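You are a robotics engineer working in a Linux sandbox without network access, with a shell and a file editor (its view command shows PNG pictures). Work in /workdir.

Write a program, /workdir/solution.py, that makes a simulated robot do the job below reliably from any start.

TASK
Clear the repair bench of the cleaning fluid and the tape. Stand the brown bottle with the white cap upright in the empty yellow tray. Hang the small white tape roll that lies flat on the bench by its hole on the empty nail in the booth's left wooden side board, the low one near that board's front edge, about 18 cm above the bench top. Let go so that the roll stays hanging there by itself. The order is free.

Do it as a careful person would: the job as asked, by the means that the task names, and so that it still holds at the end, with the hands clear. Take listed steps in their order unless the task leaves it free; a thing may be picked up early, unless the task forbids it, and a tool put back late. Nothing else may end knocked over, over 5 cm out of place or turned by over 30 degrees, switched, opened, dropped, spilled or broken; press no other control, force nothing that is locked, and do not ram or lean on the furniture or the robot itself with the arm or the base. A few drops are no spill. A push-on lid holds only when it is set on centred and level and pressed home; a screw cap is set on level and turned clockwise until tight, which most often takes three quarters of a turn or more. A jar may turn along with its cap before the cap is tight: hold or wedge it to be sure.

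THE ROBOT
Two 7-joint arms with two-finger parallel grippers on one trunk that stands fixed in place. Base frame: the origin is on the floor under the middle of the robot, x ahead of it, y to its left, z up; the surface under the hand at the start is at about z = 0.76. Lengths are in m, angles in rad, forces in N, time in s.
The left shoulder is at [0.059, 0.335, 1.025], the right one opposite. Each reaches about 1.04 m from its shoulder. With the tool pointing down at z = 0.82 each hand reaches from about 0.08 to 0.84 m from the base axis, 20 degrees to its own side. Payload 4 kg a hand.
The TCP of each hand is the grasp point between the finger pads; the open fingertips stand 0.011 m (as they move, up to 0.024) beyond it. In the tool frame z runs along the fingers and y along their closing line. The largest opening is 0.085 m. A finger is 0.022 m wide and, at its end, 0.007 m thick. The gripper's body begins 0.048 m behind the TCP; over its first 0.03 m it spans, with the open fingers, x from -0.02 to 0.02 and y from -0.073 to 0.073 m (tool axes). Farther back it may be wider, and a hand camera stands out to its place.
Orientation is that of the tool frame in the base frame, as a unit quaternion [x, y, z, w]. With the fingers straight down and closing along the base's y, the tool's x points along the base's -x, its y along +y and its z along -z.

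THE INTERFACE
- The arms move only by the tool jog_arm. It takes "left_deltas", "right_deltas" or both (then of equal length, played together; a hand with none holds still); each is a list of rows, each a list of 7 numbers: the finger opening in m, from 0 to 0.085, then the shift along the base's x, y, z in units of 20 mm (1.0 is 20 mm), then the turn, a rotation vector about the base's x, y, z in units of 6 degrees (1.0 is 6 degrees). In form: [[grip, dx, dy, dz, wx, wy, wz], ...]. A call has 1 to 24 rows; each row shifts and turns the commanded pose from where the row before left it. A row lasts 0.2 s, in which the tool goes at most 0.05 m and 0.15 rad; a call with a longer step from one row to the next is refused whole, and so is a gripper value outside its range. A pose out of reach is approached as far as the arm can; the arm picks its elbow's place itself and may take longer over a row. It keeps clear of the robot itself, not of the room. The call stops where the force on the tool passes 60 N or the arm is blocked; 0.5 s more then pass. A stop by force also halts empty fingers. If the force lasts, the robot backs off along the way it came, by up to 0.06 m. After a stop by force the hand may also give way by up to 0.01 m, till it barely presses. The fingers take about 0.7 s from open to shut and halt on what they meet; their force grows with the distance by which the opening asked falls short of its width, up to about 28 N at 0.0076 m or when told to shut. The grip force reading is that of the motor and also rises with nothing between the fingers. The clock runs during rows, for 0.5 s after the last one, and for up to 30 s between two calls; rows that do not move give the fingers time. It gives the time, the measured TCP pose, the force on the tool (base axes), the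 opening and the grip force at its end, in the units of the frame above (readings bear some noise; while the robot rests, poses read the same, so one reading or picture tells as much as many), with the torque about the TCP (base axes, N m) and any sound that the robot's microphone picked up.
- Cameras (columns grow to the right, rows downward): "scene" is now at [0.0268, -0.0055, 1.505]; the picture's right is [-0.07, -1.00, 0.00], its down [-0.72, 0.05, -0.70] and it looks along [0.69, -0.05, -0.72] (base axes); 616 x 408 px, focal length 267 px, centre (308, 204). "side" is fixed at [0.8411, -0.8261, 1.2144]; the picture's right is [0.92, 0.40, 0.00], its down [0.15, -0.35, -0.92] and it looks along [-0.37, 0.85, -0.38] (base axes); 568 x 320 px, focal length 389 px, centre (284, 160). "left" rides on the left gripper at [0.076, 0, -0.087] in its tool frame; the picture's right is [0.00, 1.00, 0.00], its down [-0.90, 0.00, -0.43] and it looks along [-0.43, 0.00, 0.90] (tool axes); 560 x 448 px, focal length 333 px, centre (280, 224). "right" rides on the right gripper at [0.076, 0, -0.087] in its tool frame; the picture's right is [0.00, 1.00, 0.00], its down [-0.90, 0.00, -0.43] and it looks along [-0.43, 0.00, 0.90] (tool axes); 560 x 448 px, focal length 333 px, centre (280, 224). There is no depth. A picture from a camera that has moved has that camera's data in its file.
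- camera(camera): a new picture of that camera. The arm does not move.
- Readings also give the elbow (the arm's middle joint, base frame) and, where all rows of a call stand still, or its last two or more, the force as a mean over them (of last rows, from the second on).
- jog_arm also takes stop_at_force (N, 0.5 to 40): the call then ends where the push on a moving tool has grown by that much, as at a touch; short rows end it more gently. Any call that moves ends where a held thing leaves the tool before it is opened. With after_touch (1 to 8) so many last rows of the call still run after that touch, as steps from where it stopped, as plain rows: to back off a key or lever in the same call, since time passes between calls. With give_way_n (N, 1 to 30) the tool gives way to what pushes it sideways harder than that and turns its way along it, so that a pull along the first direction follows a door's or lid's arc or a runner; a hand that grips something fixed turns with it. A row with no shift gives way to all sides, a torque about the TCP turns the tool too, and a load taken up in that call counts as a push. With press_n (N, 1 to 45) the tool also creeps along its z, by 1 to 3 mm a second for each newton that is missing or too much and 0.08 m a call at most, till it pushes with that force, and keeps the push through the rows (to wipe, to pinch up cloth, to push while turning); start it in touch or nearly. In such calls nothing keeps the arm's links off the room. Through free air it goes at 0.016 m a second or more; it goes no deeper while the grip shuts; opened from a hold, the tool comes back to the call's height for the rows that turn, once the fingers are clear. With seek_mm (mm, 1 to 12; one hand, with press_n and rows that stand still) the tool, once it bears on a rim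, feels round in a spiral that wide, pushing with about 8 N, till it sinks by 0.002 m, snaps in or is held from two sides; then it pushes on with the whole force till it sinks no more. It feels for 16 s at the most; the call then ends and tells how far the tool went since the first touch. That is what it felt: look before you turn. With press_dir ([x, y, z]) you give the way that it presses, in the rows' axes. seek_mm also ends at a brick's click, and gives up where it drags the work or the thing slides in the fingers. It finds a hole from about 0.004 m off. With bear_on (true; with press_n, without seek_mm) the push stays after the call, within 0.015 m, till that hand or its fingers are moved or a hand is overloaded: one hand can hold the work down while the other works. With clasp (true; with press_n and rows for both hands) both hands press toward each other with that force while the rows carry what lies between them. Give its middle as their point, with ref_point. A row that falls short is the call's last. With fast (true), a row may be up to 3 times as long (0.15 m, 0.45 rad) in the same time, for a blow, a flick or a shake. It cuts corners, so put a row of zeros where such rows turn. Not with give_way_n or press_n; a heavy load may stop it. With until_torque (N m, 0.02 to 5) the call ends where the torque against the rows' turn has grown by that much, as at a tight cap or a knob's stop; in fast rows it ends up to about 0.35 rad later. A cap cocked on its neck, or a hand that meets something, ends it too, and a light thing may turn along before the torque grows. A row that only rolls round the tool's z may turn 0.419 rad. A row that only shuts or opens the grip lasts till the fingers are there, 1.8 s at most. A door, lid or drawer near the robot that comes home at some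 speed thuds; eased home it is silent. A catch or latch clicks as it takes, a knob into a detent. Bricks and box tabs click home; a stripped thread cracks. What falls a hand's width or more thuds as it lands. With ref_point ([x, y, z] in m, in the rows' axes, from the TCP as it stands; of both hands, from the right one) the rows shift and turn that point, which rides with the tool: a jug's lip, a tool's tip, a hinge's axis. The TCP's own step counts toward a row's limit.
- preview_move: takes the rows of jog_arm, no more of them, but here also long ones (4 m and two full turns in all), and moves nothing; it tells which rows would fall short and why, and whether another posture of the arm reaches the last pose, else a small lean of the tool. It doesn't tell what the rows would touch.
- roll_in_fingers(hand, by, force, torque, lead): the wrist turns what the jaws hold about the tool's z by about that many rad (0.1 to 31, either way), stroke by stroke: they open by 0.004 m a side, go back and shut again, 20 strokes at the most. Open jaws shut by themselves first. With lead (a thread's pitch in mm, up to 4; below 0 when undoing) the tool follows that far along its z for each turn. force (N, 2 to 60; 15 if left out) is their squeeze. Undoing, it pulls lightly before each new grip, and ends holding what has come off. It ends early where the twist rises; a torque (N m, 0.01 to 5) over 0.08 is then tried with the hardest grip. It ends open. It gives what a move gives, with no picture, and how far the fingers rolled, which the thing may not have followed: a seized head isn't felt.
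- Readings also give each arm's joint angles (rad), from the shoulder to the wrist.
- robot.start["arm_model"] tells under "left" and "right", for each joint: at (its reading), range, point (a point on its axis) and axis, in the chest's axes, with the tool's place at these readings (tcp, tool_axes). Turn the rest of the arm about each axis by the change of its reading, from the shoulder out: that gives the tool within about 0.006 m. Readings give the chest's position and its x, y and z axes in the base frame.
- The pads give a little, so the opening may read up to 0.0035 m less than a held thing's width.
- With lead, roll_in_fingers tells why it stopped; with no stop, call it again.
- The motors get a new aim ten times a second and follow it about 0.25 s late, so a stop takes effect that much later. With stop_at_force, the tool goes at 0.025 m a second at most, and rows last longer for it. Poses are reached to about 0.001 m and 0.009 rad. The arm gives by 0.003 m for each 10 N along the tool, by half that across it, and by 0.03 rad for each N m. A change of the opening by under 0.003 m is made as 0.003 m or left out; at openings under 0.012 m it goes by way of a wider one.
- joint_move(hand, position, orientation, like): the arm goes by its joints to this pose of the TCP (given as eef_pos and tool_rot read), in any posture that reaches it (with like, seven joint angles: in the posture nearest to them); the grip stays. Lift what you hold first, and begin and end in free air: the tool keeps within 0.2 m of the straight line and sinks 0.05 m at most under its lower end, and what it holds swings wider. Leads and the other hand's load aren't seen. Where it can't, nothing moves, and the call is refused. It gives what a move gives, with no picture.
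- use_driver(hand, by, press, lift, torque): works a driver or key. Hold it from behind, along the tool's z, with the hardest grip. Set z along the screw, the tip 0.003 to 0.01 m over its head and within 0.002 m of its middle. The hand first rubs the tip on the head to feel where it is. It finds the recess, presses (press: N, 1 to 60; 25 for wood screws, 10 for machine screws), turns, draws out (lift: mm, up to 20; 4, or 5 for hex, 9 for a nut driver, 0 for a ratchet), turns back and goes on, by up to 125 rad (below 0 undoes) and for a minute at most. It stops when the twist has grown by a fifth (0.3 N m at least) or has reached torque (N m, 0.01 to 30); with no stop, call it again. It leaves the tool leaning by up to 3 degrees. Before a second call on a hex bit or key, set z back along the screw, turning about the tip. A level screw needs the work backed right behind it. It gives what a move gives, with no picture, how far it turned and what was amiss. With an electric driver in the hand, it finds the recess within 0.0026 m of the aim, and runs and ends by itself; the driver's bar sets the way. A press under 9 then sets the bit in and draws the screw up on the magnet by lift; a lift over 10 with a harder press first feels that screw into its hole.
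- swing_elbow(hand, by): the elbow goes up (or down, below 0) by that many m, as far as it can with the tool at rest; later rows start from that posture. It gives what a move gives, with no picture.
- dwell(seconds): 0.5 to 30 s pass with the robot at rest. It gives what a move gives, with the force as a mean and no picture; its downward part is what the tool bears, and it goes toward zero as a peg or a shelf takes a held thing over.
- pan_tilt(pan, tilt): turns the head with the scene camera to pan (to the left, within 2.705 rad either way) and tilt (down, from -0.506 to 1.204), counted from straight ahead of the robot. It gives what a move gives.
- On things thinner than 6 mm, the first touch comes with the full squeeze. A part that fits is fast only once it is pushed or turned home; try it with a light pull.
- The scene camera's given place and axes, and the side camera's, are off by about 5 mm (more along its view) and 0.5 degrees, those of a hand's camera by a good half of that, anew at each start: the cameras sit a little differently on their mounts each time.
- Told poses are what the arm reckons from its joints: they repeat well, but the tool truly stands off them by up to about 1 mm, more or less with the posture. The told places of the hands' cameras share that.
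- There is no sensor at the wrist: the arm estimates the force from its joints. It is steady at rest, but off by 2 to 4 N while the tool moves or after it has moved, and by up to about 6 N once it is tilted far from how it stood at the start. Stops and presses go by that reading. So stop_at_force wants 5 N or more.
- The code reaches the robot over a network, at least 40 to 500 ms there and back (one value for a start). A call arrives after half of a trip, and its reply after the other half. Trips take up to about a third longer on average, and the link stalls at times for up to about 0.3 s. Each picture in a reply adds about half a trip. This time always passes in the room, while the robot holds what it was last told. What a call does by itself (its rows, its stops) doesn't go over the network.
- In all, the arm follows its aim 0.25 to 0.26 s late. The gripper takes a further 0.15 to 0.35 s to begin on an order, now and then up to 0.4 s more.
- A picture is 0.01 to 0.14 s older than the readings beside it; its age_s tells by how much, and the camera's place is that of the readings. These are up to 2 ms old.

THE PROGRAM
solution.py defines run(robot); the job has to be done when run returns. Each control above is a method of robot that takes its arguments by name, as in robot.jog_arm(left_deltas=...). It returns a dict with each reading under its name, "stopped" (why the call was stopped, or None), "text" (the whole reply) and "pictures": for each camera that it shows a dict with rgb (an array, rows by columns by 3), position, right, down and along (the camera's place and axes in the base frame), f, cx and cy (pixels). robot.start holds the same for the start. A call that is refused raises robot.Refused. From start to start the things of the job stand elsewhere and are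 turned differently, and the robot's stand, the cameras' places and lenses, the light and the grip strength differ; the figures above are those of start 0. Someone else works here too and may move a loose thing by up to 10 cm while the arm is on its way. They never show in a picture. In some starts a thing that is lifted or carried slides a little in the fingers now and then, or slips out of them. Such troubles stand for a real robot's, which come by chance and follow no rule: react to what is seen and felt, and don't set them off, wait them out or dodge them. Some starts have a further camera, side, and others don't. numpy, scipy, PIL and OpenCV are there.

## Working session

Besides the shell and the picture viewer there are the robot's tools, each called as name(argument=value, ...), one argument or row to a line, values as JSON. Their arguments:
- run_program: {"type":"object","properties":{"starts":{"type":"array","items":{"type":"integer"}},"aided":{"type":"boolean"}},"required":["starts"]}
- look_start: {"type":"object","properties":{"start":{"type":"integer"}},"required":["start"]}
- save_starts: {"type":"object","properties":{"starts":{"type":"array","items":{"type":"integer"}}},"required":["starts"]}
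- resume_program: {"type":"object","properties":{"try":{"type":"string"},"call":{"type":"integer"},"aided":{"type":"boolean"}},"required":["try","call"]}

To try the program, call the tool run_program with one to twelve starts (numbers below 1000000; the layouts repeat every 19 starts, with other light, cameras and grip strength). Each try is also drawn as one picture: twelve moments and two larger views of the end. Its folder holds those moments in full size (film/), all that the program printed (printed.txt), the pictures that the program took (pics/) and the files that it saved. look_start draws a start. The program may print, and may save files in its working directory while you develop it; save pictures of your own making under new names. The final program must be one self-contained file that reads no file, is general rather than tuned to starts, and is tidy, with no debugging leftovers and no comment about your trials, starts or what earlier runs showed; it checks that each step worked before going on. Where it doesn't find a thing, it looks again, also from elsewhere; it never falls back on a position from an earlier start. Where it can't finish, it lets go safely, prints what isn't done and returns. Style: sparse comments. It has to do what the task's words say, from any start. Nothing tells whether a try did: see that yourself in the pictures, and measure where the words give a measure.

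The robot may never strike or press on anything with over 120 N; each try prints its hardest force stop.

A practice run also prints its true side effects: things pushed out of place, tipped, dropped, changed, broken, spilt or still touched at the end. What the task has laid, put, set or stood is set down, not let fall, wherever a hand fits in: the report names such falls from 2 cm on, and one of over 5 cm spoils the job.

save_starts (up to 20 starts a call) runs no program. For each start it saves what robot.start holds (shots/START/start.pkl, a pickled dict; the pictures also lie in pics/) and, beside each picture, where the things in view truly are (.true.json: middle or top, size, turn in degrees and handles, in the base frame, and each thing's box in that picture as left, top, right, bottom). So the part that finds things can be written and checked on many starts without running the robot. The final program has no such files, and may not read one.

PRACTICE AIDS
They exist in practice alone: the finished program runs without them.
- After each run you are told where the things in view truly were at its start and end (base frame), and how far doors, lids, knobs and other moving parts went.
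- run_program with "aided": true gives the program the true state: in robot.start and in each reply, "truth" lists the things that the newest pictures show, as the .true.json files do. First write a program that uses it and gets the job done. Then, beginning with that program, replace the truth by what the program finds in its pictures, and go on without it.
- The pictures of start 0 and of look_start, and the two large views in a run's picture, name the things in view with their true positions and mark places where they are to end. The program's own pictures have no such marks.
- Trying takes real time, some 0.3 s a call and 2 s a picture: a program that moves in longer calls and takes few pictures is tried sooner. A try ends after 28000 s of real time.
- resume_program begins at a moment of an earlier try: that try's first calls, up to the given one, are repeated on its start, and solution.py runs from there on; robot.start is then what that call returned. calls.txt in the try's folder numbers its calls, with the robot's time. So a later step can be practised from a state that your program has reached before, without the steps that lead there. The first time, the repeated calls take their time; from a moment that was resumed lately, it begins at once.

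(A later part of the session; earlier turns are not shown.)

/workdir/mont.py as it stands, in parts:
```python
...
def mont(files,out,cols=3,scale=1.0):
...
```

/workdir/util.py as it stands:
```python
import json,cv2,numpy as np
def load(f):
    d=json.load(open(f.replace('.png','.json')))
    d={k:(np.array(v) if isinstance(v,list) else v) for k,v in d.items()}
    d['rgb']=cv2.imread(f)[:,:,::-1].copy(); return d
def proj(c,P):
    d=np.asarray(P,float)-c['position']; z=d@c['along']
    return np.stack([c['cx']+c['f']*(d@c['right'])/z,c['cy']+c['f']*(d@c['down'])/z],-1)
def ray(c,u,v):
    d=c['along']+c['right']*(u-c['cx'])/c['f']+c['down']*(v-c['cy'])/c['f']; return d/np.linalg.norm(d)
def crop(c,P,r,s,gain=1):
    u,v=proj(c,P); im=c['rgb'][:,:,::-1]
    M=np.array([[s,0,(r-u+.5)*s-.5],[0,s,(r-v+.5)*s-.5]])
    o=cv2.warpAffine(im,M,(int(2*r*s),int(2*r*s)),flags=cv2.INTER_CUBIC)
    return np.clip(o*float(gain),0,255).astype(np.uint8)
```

View /workdir/v/a.png

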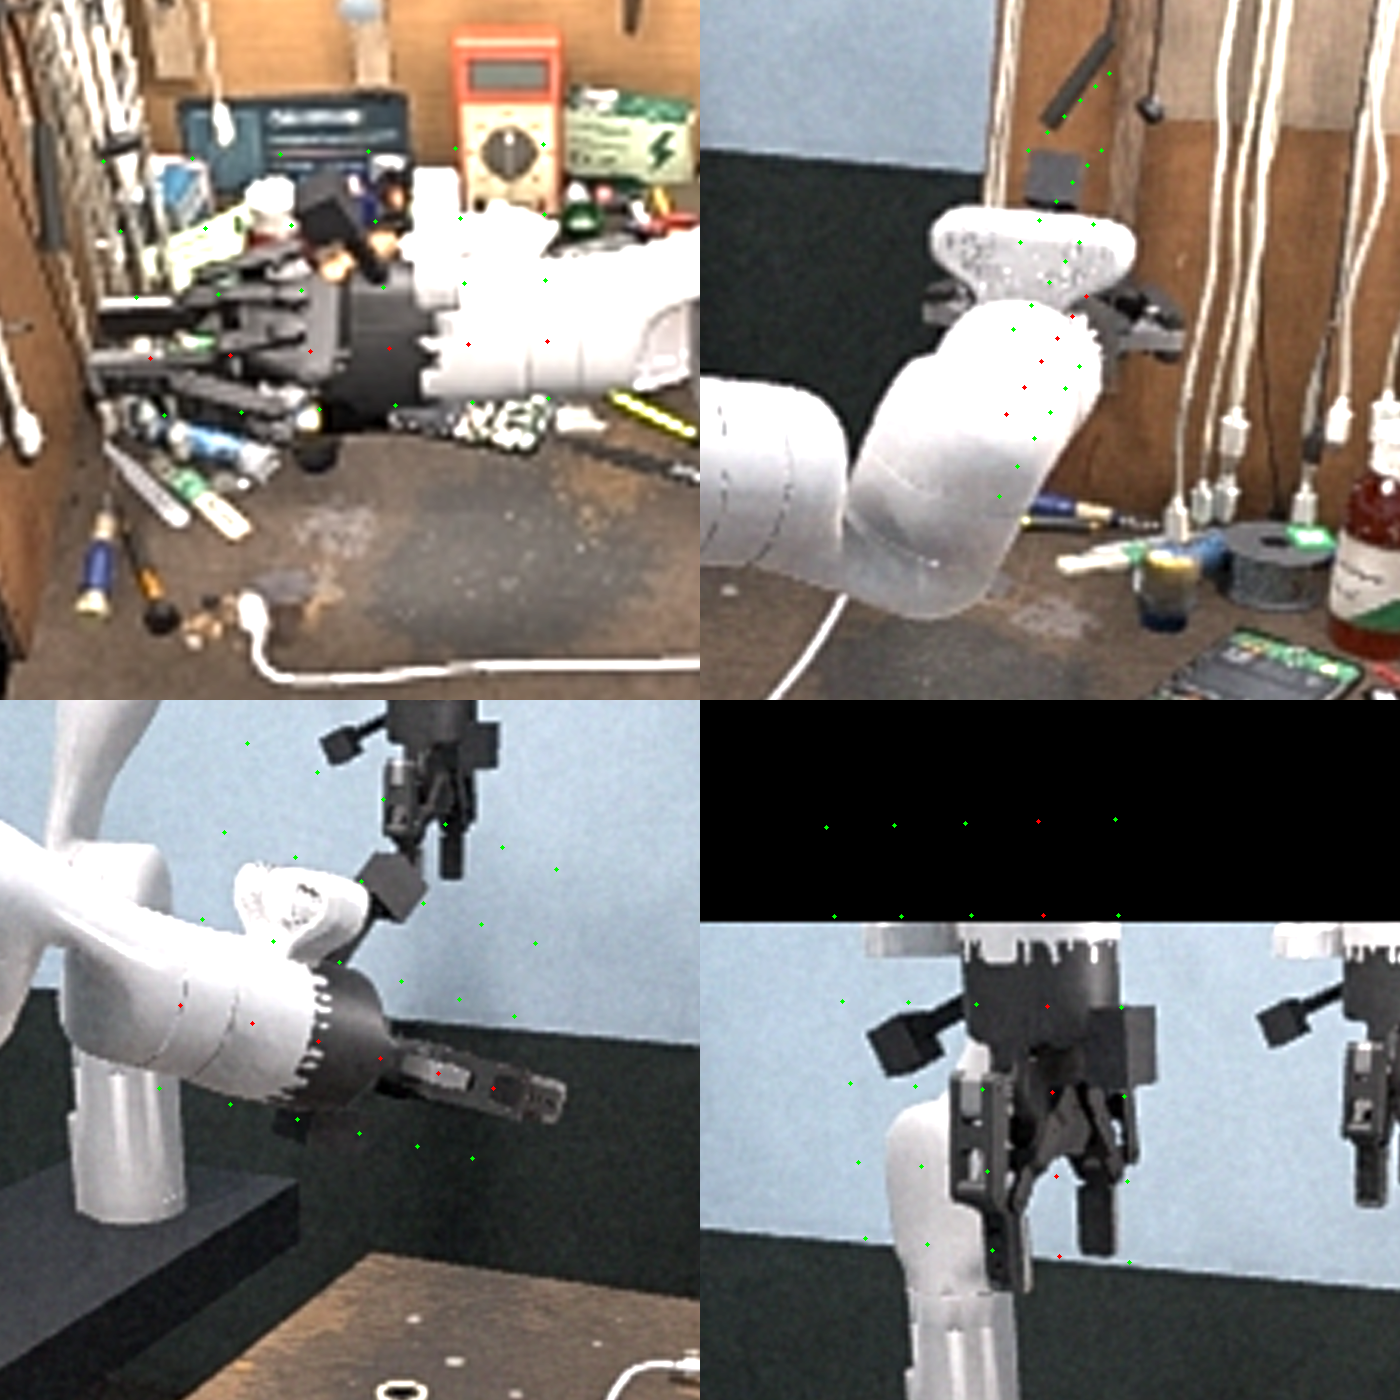

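```bash
cd /workdir; cat > base.py <<'EOF'
import numpy as np, cv2, pickle
from scipy.spatial.transform import Rotation as Rot
np.set_printoptions(precision=4,suppress=True)
def unit(v):
    v=np.asarray(v,float); return v/np.linalg.norm(v)
def aim(az,pitch):
    az,pitch=np.radians([az,pitch])
    z=np.array([np.cos(az)*np.cos(pitch),np.sin(az)*np.cos(pitch),-np.sin(pitch)])
    x=-np.array([np.cos(az)*np.sin(pitch),np.sin(az)*np.sin(pitch),np.cos(pitch)])
    return np.column_stack([x,np.cross(z,x),z])
def tip(w): return 0.011+np.sqrt(.0572**2-(w/2-.005)**2)-.0432
class B:
    def __init__(s,robot):
        s.r=robot; s.s=dict(robot.start); s.g={'left':.085,'right':.085}; s.T={}; s.log=[]; s.upd(robot.start)
    def upd(s,r):
        s.s.update(r)
        t=r.get('truth')
        if t:
            for th in (t['things'] if isinstance(t,dict) else t):
                n=th['name']; p=np.array(th.get('centre',th.get('top')))
                if n in('solvent bottle','yellow parts tray','paper tape roll','paper tape roll nail'):
                    if n in s.T and np.linalg.norm(s.T[n]['p']-p)>.0015: print('   moved',n,p,th.get('tilt'),th.get('yaw'))
                    s.T[n]=dict(th,p=p)
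    def pose(s,h='right'):
        return np.array(s.s[h+'_eef_pos']),Rot.from_quat(s.s[h+'_tool_rot']).as_matrix()
    def move(s,p=None,R=None,g=None,step=.04,astep=.14,h='right',**kw):
        p0,R0=s.pose(h)
        if g is not None: s.g[h]=g
        d=np.zeros(3) if p is None else np.asarray(p)-p0
        w=np.zeros(3) if R is None else Rot.from_matrix(R@R0.T).as_rotvec()
        n=max(1,int(np.ceil(max(np.linalg.norm(d)/step,np.linalg.norm(w)/astep))))
        row=[s.g[h],*(d/n/.02),*(w/n/np.radians(6))]
        row=[float(x) for x in row]
        while n>0:
            k=min(n,24); n-=k
            s.upd(s.r.jog_arm(**{h+'_deltas':[row]*k},**kw))
            if s.s['stopped']: print('STOP',s.s['stopped']); break
        p1,R1=s.pose(h)
        print(h[0],s.s['time'],p1,'e%.1f'%(0 if p is None else 1e3*np.linalg.norm(p1-p)),'a%.1f'%(0 if R is None else np.degrees(Rot.from_matrix(R@R1.T).magnitude())),'q',np.round(s.s[h+'_joint angles'],1),'ez%.2f'%s.s[h+'_elbow'][2],'F',s.s[h+'_contact_force'],'w',s.s[h+'_grip_width'],s.s[h+'_grip_force'],s.s.get('sound',''))
    def pic(s,tag,c='right'):
        r=s.r.camera(camera=c); s.upd(r); pic=dict(r['pictures'][c]); pic.update(tag=tag,cam=c,pose=s.pose(),width=s.s['right_grip_width'],truth={k:dict(v) for k,v in s.T.items()})
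        s.log.append(pic); return pic
    def save(s): pickle.dump(s.log,open('log.pkl','wb'))
EOF
cat > aided.py <<'EOF'
def run(robot):
    b=B(robot)
    try: job(b)
    finally: b.save()
def job(b):
    Z=np.array([0,0,1.]); SH=np.array([.059,-.335,1.025])
    p,_=b.pose('left')
    b.move([0.30,0.42,1.12],h='left')
    b.move([0.48,-0.10,1.05],aim(0,75)); b.pic('A'); b.pic('S','scene')
    b.move([0.52,-0.12,1.05],aim(-75,90)); b.pic('B')
    b.move([0.52,-0.15,1.05],aim(-170,90)); b.pic('C')
    b.move([0.52,-0.15,1.05],aim(90,80)); b.pic('D')
    b.move([0.56,-0.12,1.05],aim(55,55)); b.pic('E')
    b.move([0.62,-0.08,1.00],aim(80,40)); b.pic('F')
    bt=b.T['solvent bottle']['p'].copy(); bt[2]=.83
    for pitch in (50,45,40,36):
        R=aim(45,pitch)
        if np.linalg.norm(bt-.317*R[:,2]-SH)<.722: break
    print('pitch',pitch)
    fw=unit(R[:,2]*[1,1,0])
    b.move(bt-.12*fw+.12*Z,aim(20,60)); b.pic('b0')
    b.move(bt-.12*fw+.09*Z,R); b.pic('b1')
    bt[:2]=b.T['solvent bottle']['p'][:2]
    b.move(bt-.075*R[:,2],R,g=.075); b.pic('b2')
    bt[:2]=b.T['solvent bottle']['p'][:2]
    b.move(bt-.075*R[:,2],R)
    b.move(bt-.005*R[:,2],R,step=.015); b.pic('b3')
    b.move(g=0); b.pic('b4')
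    g,_=b.pose(); off=g-bt
    b.move(g+.06*Z,R,step=.015); b.pic('b5')
    b.move(g+.06*Z-.12*fw,R,step=.025); b.pic('b6')
    tr=b.T['yellow parts tray']['p'].copy(); tr[2]=.833
    b.move(tr+off+.06*Z-.07*fw,R,step=.03); b.pic('t0');b.pic('S','scene')
    tr[:2]=b.T['yellow parts tray']['p'][:2]
    b.move(tr+off+.035*Z,R,step=.02); b.pic('t1')
    tr[:2]=b.T['yellow parts tray']['p'][:2]
    b.move(tr+off+.035*Z,R,step=.02)
    b.move(tr+off-.005*Z,R,step=.002,stop_at_force=6); b.pic('t2')
    b.move(g=.075)
    g,_=b.pose()
    b.move(g-.08*R[:,2],R,step=.02); b.pic('t3')
    b.move(g-.08*R[:,2]+.1*Z,R); b.pic('t4')
    n=b.T['paper tape roll nail']['p']
    b.move([n[0]-.05,n[1]-.22,1.02],aim(75,40)); b.pic('n0')
    b.move(n+[-.03,-.10,.03],aim(70,25)); b.pic('n1')
    b.move(n+[.0,-.08,.03],aim(90,25)); b.pic('n2')
    b.move(n+[.015,-.08,.03],aim(100,25)); b.pic('n3')
    b.move(n+[.0,-.09,.02],aim(90,50)); b.pic('n4')
    b.move([n[0]-.05,n[1]-.20,1.0],aim(75,50))
    r=b.T['paper tape roll']['p'].copy()
    R=aim(90,70)
    b.move(r+[0,0,.2],R,g=.055); b.pic('r0')
    r=b.T['paper tape roll']['p'].copy()
    b.move(r+[0,-.01,.07],R); b.pic('r1')
    r=b.T['paper tape roll']['p'].copy()
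    s20=np.sin(np.radians(20))
    t=np.array([r[0],r[1],.76+.002+.011*s20])+[0,.0012,0]
    g=t-R[:,2]*tip(.032)
    b.move(g+.03*Z,R); b.move(g,R,step=.008); b.pic('r2')
    b.move(g=0); b.pic('r3')
    g,R=b.pose(); hold=R.T@(r-g)
    b.move(g+.04*Z,R,step=.015); b.pic('r4')
    b.move(g+.2*Z,R)
EOF
echo
```

```text
(no output)
```

```bash
cd /workdir; python3 - <<'EOF'
s=open('aided.py').read()
s=s.replace("R=aim(90,70)\n    b.move(r+[0,0,.2],R,g=.055)","R=aim(90,110)\n    b.move(r+[0,0,.2],aim(90,100),g=.055)").replace("+[0,.0012,0]","+[0,0,0]")
s=s.replace("    b.move(g+.2*Z,R)\n","""    b.move(g+.2*Z,aim(90,100))
    R=aim(90,20); c=np.array([n[0],n[1]+.003,n[2]-.003-.002])
    b.move([c[0]-.08,c[1]-.18,1.0],aim(80,50))
    b.move(c-R@hold-[0,.08,0],R); b.pic('h0')
    b.move(c-R@hold-[0,.025,0],R,step=.015); b.pic('h1')
    b.move(c-R@hold+[0,.006,0],R,step=.002,stop_at_force=6); b.pic('h2')
    g,_=b.pose()
    b.move(g+[0,-.001,-.006],R,step=.002); b.pic('h3')
    b.move(g=.045); b.pic('h4')
    g,_=b.pose()
    b.move(g-R[:,2]*.06,R,step=.01); b.pic('h5')
    b.move(g-R[:,2]*.12+[-.04,0,0],aim(65,25)); b.pic('h6')
    print(b.s['text'])
""")
open('aided.py','w').write(s)
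EOF
cat base.py aided.py > solution.py
```

```text
(no output)
```

run_program(
  starts=[0],
  aided=true,
)

```text
start 0: the program ran to its end; ended at 95 s after 80 calls; force stops 0; side effects: none; picture: runs/003_start0/film.png
truly, at the start (base frame, m): solvent bottle middle [0.867, 0.122, 0.818], turned -90.0 degrees; yellow parts tray top [0.504, -0.308, 0.763], turned 128.0 degrees; paper tape roll middle [0.475, 0.0, 0.767], turned -90.0 degrees; paper tape roll nail top [0.691, 0.235, 0.936], turned 0.0 degrees; charging lead middle [0.633, 0.218, 1.067]; charging lead middle [0.634, 0.236, 1.068]; broken headset band middle [0.68, 0.192, 1.064], turned -90.0 degrees; charging lead plug middle [0.631, 0.218, 0.919], turned 0.0 degrees; charging lead plug middle [0.633, 0.236, 0.922], turned 3.0 degrees; string middle [0.649, 0.248, 0.927]; earbud middle [0.721, 0.167, 1.019], turned 117.0 degrees; earbud cord middle [0.72, 0.168, 1.117]; charging lead middle [0.755, 0.179, 1.001]; charging lead middle [0.768, 0.198, 1.004]; charging lead middle [0.779, 0.169, 1.031]; charging lead middle [0.777, 0.21, 1.003]
truly, at the end (base frame, m): solvent bottle middle [0.505, -0.309, 0.822], turned -90.0 degrees; yellow parts tray top [0.504, -0.308, 0.763], turned 128.0 degrees; paper tape roll middle [0.692, 0.235, 0.923], turned 1.0 degrees; paper tape roll nail top [0.691, 0.235, 0.936], turned 0.0 degrees; earbud middle [0.721, 0.167, 1.019], turned 117.0 degrees; broken headset band middle [0.68, 0.192, 1.064], turned -90.0 degrees; charging lead plug middle [0.631, 0.218, 0.919], turned 0.0 degrees; charging lead middle [0.755, 0.179, 1.001]; charging lead plug middle [0.633, 0.236, 0.922], turned 3.0 degrees; charging lead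 middle [0.633, 0.218, 1.067]; string middle [0.649, 0.248, 0.927]; charging lead middle [0.768, 0.198, 1.004]; charging lead middle [0.779, 0.169, 1.031]; charging lead middle [0.634, 0.236, 1.068]; charging lead middle [0.777, 0.21, 1.003]; earbud cord middle [0.72, 0.168, 1.117]
truly, parts that move: soldering station dial turns from 0 (shut) to 140 (open) degrees: 0 at the start, 0 to 0 on the way, 0 at the end; tweezer leg turns from 0 (shut) to 3 (open) degrees: -0 at the start, -0 to -0 on the way, -0 at the end; display flex connector turns from 0 (shut) to 115 (open) degrees: -0 at the start, -0 to -0 on the way, -0 at the end; battery flex connector turns from 0 (shut) to 115 (open) degrees: -0 at the start, -0 to -0 on the way, -0 at the end
 ] e0.6 a0.4 q [ 0.5  0.7  0.4  1.3 -1.   1.1 -1.6] ez1.35 F [0.3, 1.4, -1.6] w 0.0756 0.0 
r 67.8 [0.4756 0.0007 0.9674] e1.0 a0.5 q [ 1.1  0.7  0.6  1.2 -0.2  1.4 -2.1] ez1.34 F [1.0, 2.3, 0.3] w 0.0556 0.1 
r 69.6 [ 0.4737 -0.0107  0.8365] e1.6 a0.4 q [ 1.1  1.   0.6  1.2 -0.2  1.3 -2.1] ez1.27 F [-1.7, 0.3, 1.8] w 0.0556 0.1 
r 70.8 [0.4758 0.0085 0.8192] e1.3 a0.1 q [ 1.1  1.   0.6  1.2 -0.3  1.3 -2.1] ez1.25 F [-1.0, 1.3, 2.4] w 0.0556 0.1 
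r 72.3 [0.4743 0.0081 0.7875] e1.0 a0.2 q [ 1.1  1.   0.6  1.2 -0.3  1.2 -2.1] ez1.23 F [-0.9, 0.5, 2.4] w 0.0556 0.1 
r 74.5 [0.4745 0.008  0.7884] e0.0 a0.0 q [ 1.1  1.   0.6  1.2 -0.3  1.2 -2.1] ez1.24 F [-1.5, 0.3, 2.8] w 0.0319 27.4 
   moved paper tape roll [0.474 0.001 0.807] 1 -90.0
r 76.1 [0.4742 0.0092 0.8285] e1.2 a0.1 q [ 1.1  1.   0.6  1.2 -0.3  1.3 -2.1] ez1.25 F [0.4, 2.7, -0.7] w 0.0319 27.9 
   moved paper tape roll [0.474 0.002 0.966] 10 -90.0
r 77.8 [0.4745 0.0067 0.988 ] e1.4 a0.3 q [ 1.1  0.7  0.6  1.1 -0.3  1.5 -2.1] ez1.34 F [0.3, 2.1, -0.9] w 0.0319 27.4 
   moved paper tape roll [0.613 0.073 0.981] 60 -101.0
r 79.9 [0.6108 0.059  0.9991] e1.4 a0.3 q [ 0.5  0.7  0.3  1.3 -1.   1.1 -1.6] ez1.35 F [-1.9, -0.5, 0.3] w 0.0319 28.3 
   moved paper tape roll [0.691 0.158 0.932] 90 128.0
r 81.3 [0.6912 0.1358 0.9406] e1.9 a0.3 q [ 0.3  1.1  0.   1.  -1.4  1.2 -1.1] ez1.20 F [-1.5, -0.9, -1.8] w 0.0319 28.3 
   moved paper tape roll [0.691 0.213 0.929] 90 -77.0
r 83.0 [0.691  0.1916 0.9381] e1.0 a0.5 q [ 0.4  1.2  0.   0.8 -1.4  1.1 -1.2] ez1.18 F [-0.3, -3.7, -0.3] w 0.0319 27.5 
   moved paper tape roll [0.69  0.236 0.931] 90 164.0
STOP stopped in row 15 (right hand): the force on the tool changed by as much as was asked; the commanded pose now lies on the row's line, as far along as the tool got
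r 87.0 [0.6906 0.214  0.9392] e8.6 a0.2 q [ 0.4  1.2  0.   0.8 -1.4  1.1 -1.3] ez1.17 F [0.3, -3.1, -1.2] w 0.0319 27.6 
   moved paper tape roll [0.689 0.235 0.925] 90 160.0
r 88.7 [0.6902 0.2126 0.9335] e0.6 a0.3 q [ 0.4  1.2  0.   0.8 -1.4  1.1 -1.2] ez1.17 F [-0.2, -1.3, 2.6] w 0.0319 27.6 
   moved paper tape roll [0.692 0.235 0.923] 90 1.0
r 90.2 [0.6901 0.2126 0.9332] e0.0 a0.0 q [ 0.4  1.2  0.   0.8 -1.4  1.1 -1.2] ez1.17 F [-1.0, -1.7, 2.4] w 0.0449 0.0 
r 92.4 [0.69   0.1567 0.9539] e0.5 a0.4 q [ 0.3  1.1  0.   0.9 -1.4  1.2 -1.2] ez1.21 F [0.6, 0.1, -0.3] w 0.0449 0.2 
r 94.3 [0.6499 0.099  0.9736] e1.1 a0.2 q [ 0.3  0.8 -0.   1.6 -1.8  0.7 -0.8] ez1.33 F [1.5, -0.1, -1.9] w 0.0449 0.0 
taken
```

```bash
cd /workdir; head -45 runs/003_start0/printed.txt | cut -c1-150; cat >> util.py <<'EOF'
import pickle,glob
def logs(run): return pickle.load(open(glob.glob(f'runs/{run}*/log.pkl')[0],'rb'))
def show(L,out='v/a.png',cols=6,scale=.58,tags=None):
    from mont import mont
    ims=[]
    for c in L:
        if tags and c['tag'] not in tags: continue
        i=c['rgb'][:,:,::-1].copy(); cv2.putText(i,c['tag'],(5,30),0,1,(0,255,0),2); ims.append(i)
    mont(ims,out,cols,scale)
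EOF
python3 -c "
from util import *
L=logs('003'); show([c for c in L if c['cam']=='right'])"
```

```text
l 4.1 [0.2992 0.4193 1.1202] e1.1 a0.0 q [-1.8  0.5 -2.1  1.7  0.4  1.7  2.9] ez1.40 F [-0.8, -3.1, 0.3] w 0.0852 0.0 
r 5.2 [ 0.4802 -0.1001  1.0501] e0.2 a0.3 q [ 0.1  0.3 -0.7  1.6  0.4  1.2  2.3] ez1.42 F [-1.9, -0.6, -2.4] w 0.0852 0.0 
r 8.3 [ 0.5205 -0.12    1.05  ] e0.5 a0.3 q [ 0.2  0.5 -0.4  1.2  0.2  1.5  1.3] ez1.39 F [-1.9, -0.7, -0.1] w 0.0852 0.0 
r 11.7 [ 0.5202 -0.1496  1.0501] e0.5 a0.2 q [ 0.3  0.5 -0.   1.3  0.   1.4 -0.2] ez1.40 F [-1.2, 2.0, -1.1] w 0.0852 0.0 
r 15.2 [ 0.5201 -0.1494  1.0499] e0.6 a0.3 q [ 0.4  0.4  0.3  1.3 -0.3  1.4 -1.7] ez1.41 F [0.6, 0.4, 0.3] w 0.0852 0.0 
r 17.4 [ 0.5603 -0.1211  1.0506] e1.3 a0.3 q [ 0.4  0.3  0.3  1.7 -0.7  0.9 -1.9] ez1.43 F [-1.0, 0.6, -2.9] w 0.0852 0.1 
r 19.3 [ 0.6203 -0.0793  0.9995] e0.9 a0.3 q [ 0.   0.6  0.   1.5 -1.   1.1 -1.2] ez1.36 F [1.1, 0.7, -1.8] w 0.0852 0.0 
pitch 45
r 22.1 [0.7814 0.0373 0.9499] e0.8 a0.4 q [ 0.8  1.1  1.1  0.8 -1.1  1.1 -2.9] ez1.21 F [-1.1, -0.4, -0.6] w 0.0852 0.1 
r 24.2 [0.7826 0.0372 0.9199] e0.5 a0.5 q [ 0.6  0.9  0.4  1.2 -1.2  0.6 -1.9] ez1.28 F [-0.6, -0.6, -2.2] w 0.0852 0.1 
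r 25.6 [0.8293 0.0848 0.8831] e0.4 a0.1 q [ 0.6  1.1  0.5  0.9 -1.2  0.7 -2.1] ez1.20 F [-0.7, 0.0, -1.2] w 0.0751 0.0 
r 26.7 [0.829  0.0844 0.8832] e0.5 a0.3 q [ 0.6  1.1  0.5  0.9 -1.2  0.7 -2.1] ez1.21 F [-0.7, 0.2, -2.4] w 0.0751 0.0 
r 28.4 [0.8647 0.1196 0.834 ] e0.5 a0.2 q [ 0.5  1.3  0.6  0.5 -1.1  0.7 -2.3] ez1.12 F [-1.2, -0.8, 0.0] w 0.0751 0.1 
r 30.6 [0.865  0.1194 0.8335] e0.0 a0.0 q [ 0.5  1.3  0.6  0.5 -1.1  0.7 -2.3] ez1.12 F [-1.9, 0.4, -1.7] w 0.046 28.0 
   moved solvent bottle [0.866 0.122 0.879] 0 -90.0
r 32.3 [0.8653 0.1192 0.8944] e1.0 a0.1 q [ 0.5  1.3  0.6  0.4 -1.1  0.8 -2.4] ez1.14 F [0.3, -0.3, -4.3] w 0.046 27.7 
   moved solvent bottle [0.782 0.038 0.878] 0 -90.0
r 34.3 [0.7799 0.0348 0.893 ] e0.6 a0.1 q [ 0.5  0.9  0.4  1.2 -1.3  0.6 -1.8] ez1.27 F [1.7, 1.0, -1.3] w 0.046 27.3 
   moved solvent bottle [ 0.454 -0.357  0.881] 0 -90.0
r 38.8 [ 0.452  -0.3596  0.8969] e0.8 a0.2 q [-0.3  0.5  0.5  2.3 -1.4  1.  -0.5] ez1.40 F [0.3, 0.7, -0.7] w 0.046 27.5 
   moved solvent bottle [ 0.504 -0.308  0.855] 0 -90.0
r 40.9 [ 0.5019 -0.3101  0.8707] e0.9 a0.2 q [-0.1  0.6  0.4  2.3 -1.6  0.9 -0.5] ez1.38 F [-1.7, 0.4, -2.7] w 0.046 28.1 
r 42.0 [ 0.5026 -0.3114  0.8714] e1.0 a0.4 q [-0.1  0.6  0.4  2.3 -1.6  1.  -0.5] ez1.38 F [-0.2, 0.8, -2.7] w 0.046 27.7 
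   moved solvent bottle [ 0.505 -0.309  0.822] 0 -90.0
STOP stopped in row 20 (right hand): the force on the tool changed by as much as was asked; the commanded pose now lies on the row's line, as far alon
r 46.7 [ 0.5027 -0.311   0.8375] e6.1 a0.3 q [-0.2  0.7  0.4  2.3 -1.7  1.  -0.3] ez1.36 F [-1.6, 1.3, -0.7] w 0.046 27.6 
r 48.5 [ 0.5027 -0.311   0.8375] e0.0 a0.0 q [-0.2  0.7  0.4  2.3 -1.7  1.  -0.3] ez1.36 F [-1.7, 1.3, -0.7] w 0.0756 0.0 
r 50.1 [ 0.4626 -0.3512  0.8938] e0.3 a0.4 q [-0.2  0.5  0.5  2.3 -1.4  1.  -0.5] ez1.40 F [-0.5, 0.4, -3.3] w 0.0756 0.1 
r 51.8 [ 0.4623 -0.3509  0.9942] e0.4 a0.3 q [-0.2  0.2  0.5  2.2 -1.1  1.1 -1. ] ez1.44 F [-0.4, -0.9, -2.5] w 0.0756 0.0 
r 55.7 [0.6406 0.0148 1.0202] e0.5 a0.2 q [ 0.3  0.6  0.2  1.4 -1.2  1.  -1.4] ez1.36 F [-1.4, -0.8, -1.8] w 0.0756 0.1 
r 58.2 [0.6614 0.1358 0.9663] e0.9 a0.3 q [ 0.4  0.8  0.   1.5 -1.7  0.8 -1. ] ez1.31 F [1.2, -0.5, -0.3] w 0.0756 0.0 
r 59.7 [0.6912 0.1543 0.9662] e0.8 a0.4 q [ 0.3  1.1  0.1  0.9 -1.3  1.2 -1.3] ez1.22 F [-2.2, 0.3, -0.3] w 0.0756 0.1 
r 61.3 [0.7056 0.1549 0.9655] e0.6 a0.3 q [ 0.3  1.3  0.1  0.3 -1.2  1.4 -1.6] ez1.12 F [-1.7, -1.1, -1.0] w 0.0756 0.0 
r 63.8 [0.6908 0.1453 0.9549] e1.2 a0.5 q [ 0.5  1.1  0.3  0.6 -1.   1.3 -1.8] ez1.21 F [0.2, 0.5, 1.2] w 0.0756 0.1 
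r 65.7 [0.6406 0.0346 1.    ] e0.6 a0.4 q [ 0.5  0.7  0.4  1.3 -1.   1.1 -1.6] ez1.35 F [0.3, 1.4, -1.6] w 0.0756 0.0 
r 67.8 [0.4756 0.0007 0.9674] e1.0 a0.5 q [ 1.1  0.7  0.6  1.2 -0.2  1.4 -2.1] ez1.34 F [1.0, 2.3, 0.3] w 0.0556 0.1 
r 69.6 [ 0.4737 -0.0107  0.8365] e1.6 a0.4 q [ 1.1  1.   0.6  1.2 -0.2  1.3 -2.1] ez1.27 F [-1.7, 0.3, 1.8] w 0.0556 0.1 
r 70.8 [0.4758 0.0085 0.8192] e1.3 a0.1 q [ 1.1  1.   0.6  1.2 -0.3  1.3 -2.1] ez1.25 F [-1.0, 1.3, 2.4] w 0.0556 0.1 
r 72.3 [0.4743 0.0081 0.7875] e1.0 a0.2 q [ 1.1  1.   0.6  1.2 -0.3  1.2 -2.1] ez1.23 F [-0.9, 0.5, 2.4] w 0.0556 0.1 
r 74.5 [0.4745 0.008  0.7884] e0.0 a0.0 q [ 1.1  1.   0.6  1.2 -0.3  1.2 -2.1] ez1.24 F [-1.5, 0.3, 2.8] w 0.0319 27.4 
   moved paper tape roll [0.474 0.001 0.807] 1 -90.0
r 76.1 [0.4742 0.0092 0.8285] e1.2 a0.1 q [ 1.1  1.   0.6  1.2 -0.3  1.3 -2.1] ez1.25 F [0.4, 2.7, -0.7] w 0.0319 27.9 
   moved paper tape roll [0.474 0.002 0.966] 10 -90.0
r 77.8 [0.4745 0.0067 0.988 ] e1.4 a0.3 q [ 1.1  0.7  0.6  1.1 -0.3  1.5 -2.1] ez1.34 F [0.3, 2.1, -0.9] w 0.0319 27.4 
   moved paper tape roll [0.613 0.073 0.981] 60 -101.0
```

View /workdir/v/a.png

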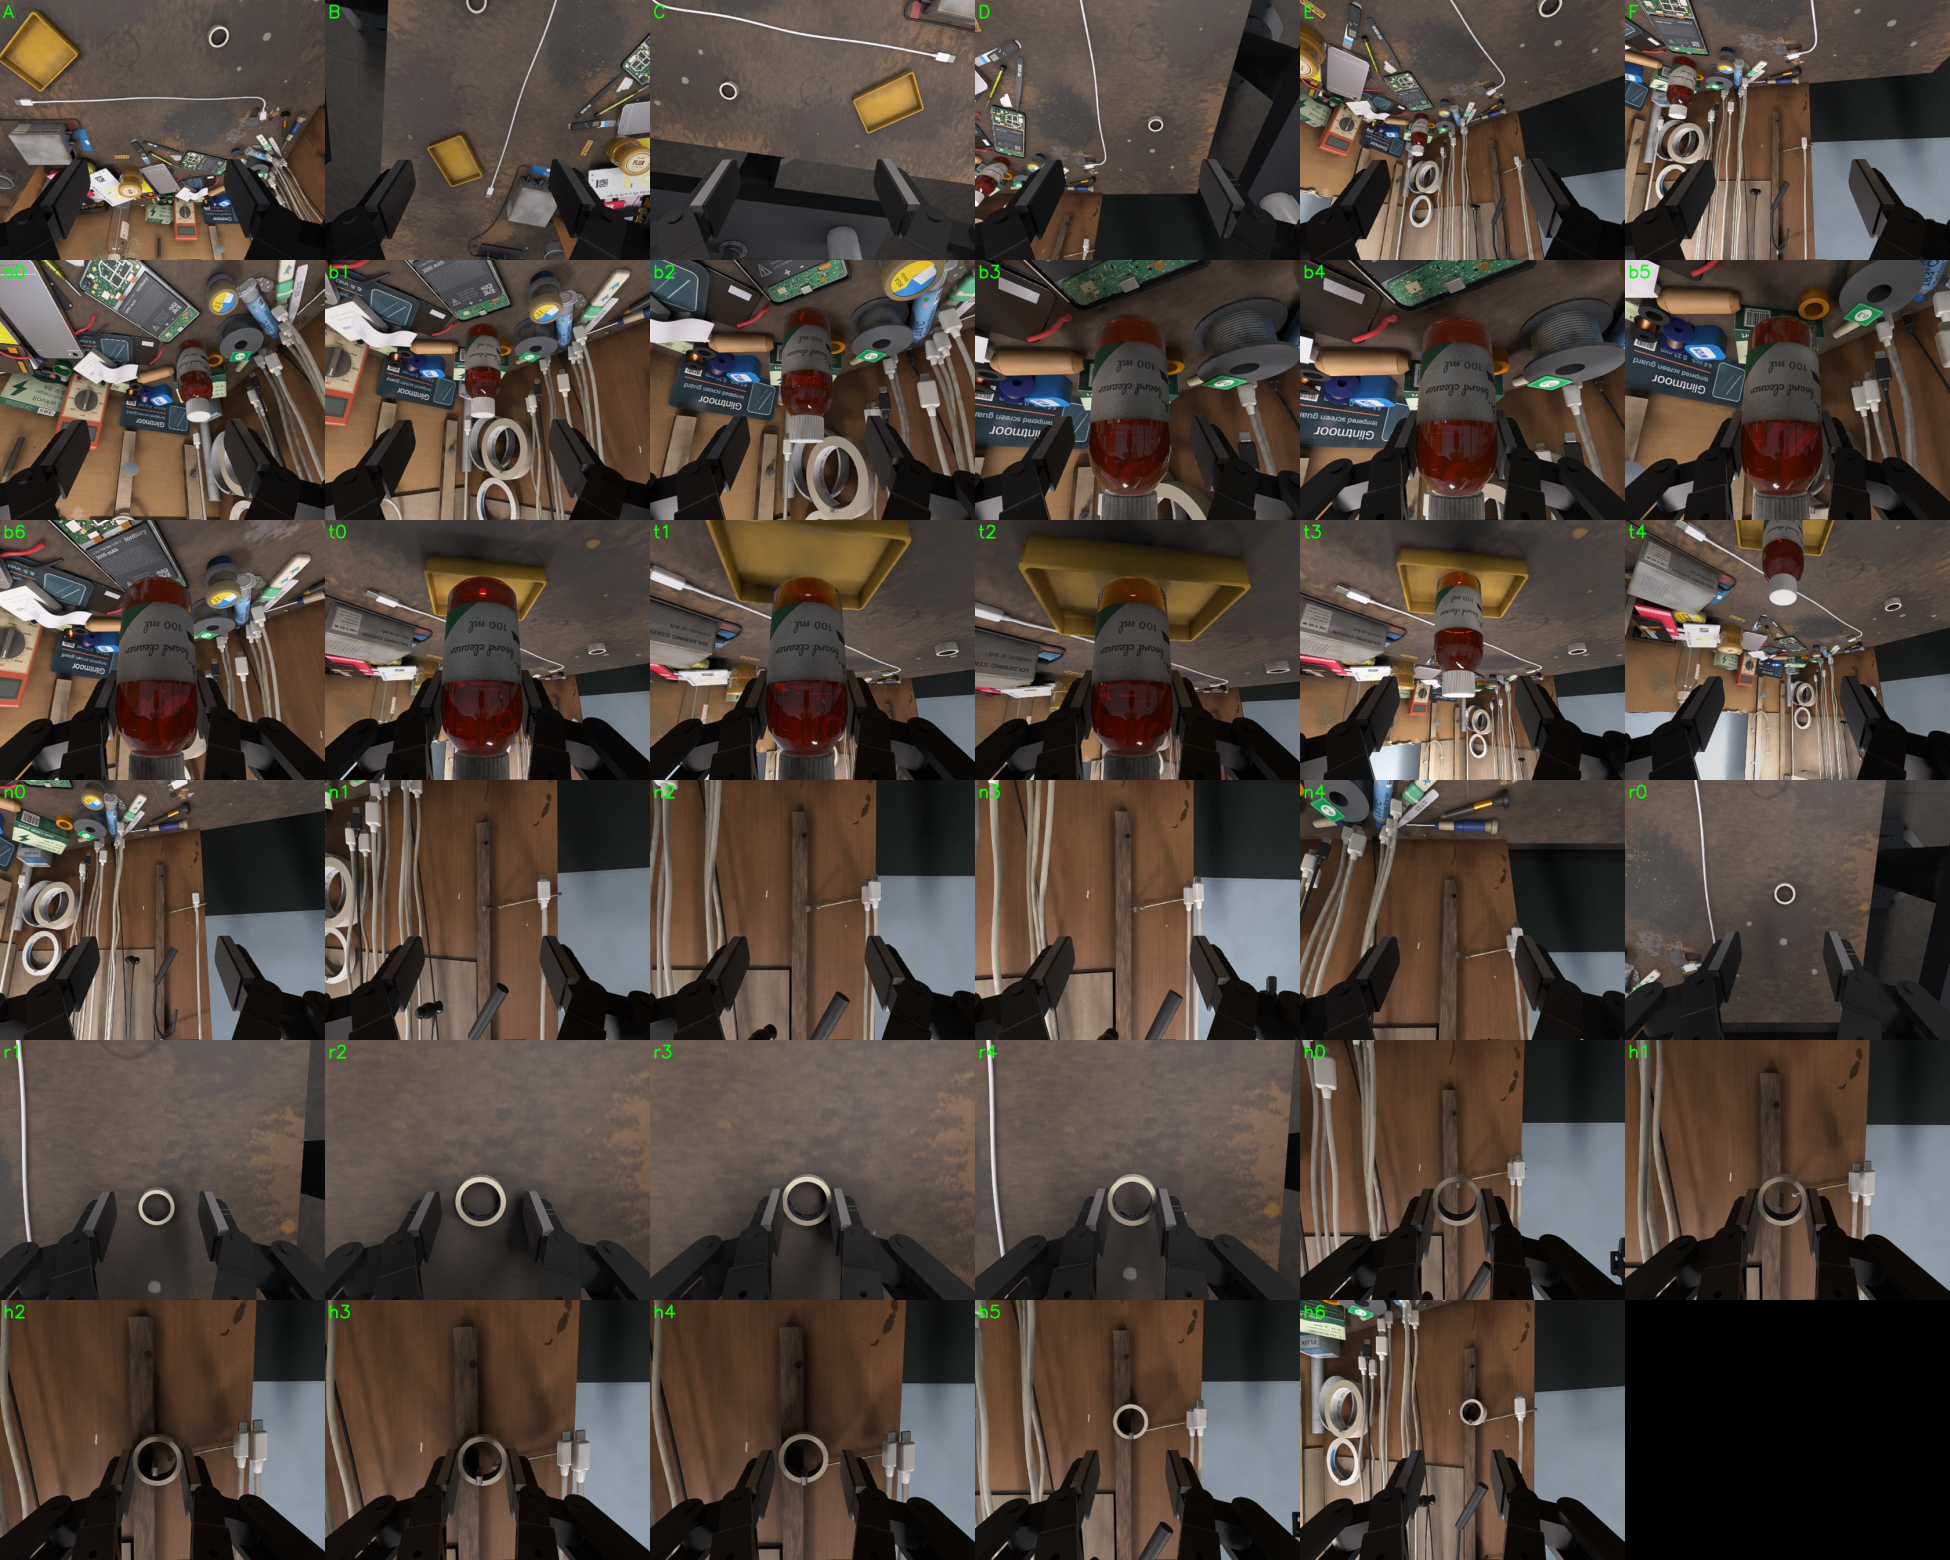

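```bash
cd /workdir; python3 - <<'EOF'
s=open('base.py').read()
s=s.replace("def unit(v):","import builtins\ndef print(*a):\n    with open('trace.txt','a') as f: builtins.print(*a,file=f)\ndef unit(v):",1)
open('base.py','w').write(s)
s=open('aided.py').read()
s=s.replace("bt[2]=.83\n","bt[2]=.826\n").replace("tr[2]=.833","tr[2]=.829")
s=s.replace("    b.move(n+[.015,-.08,.03],aim(100,25)); b.pic('n3')","    b.move(n+[.015,-.08,.03],aim(95,15)); b.pic('n3')")
s=s.replace("    b.move([0.52,-0.15,1.05],aim(-170,90)); b.pic('C')","    b.move([0.60,-0.15,1.05],aim(-170,85)); b.pic('C')")
s=s.replace("    b.move([0.62,-0.08,1.00],aim(80,40)); b.pic('F')","    b.move([0.66,-0.10,1.00],aim(85,45)); b.pic('F')")
s=s.replace("    b.move(bt-.12*fw+.12*Z,aim(20,60)); b.pic('b0')","    b.move(bt-.12*fw+.12*Z+[.03,-.03,0],aim(65,50)); b.pic('b0')")
open('aided.py','w').write(s)
EOF
cat base.py aided.py > solution.py
```

```text
(no output)
```

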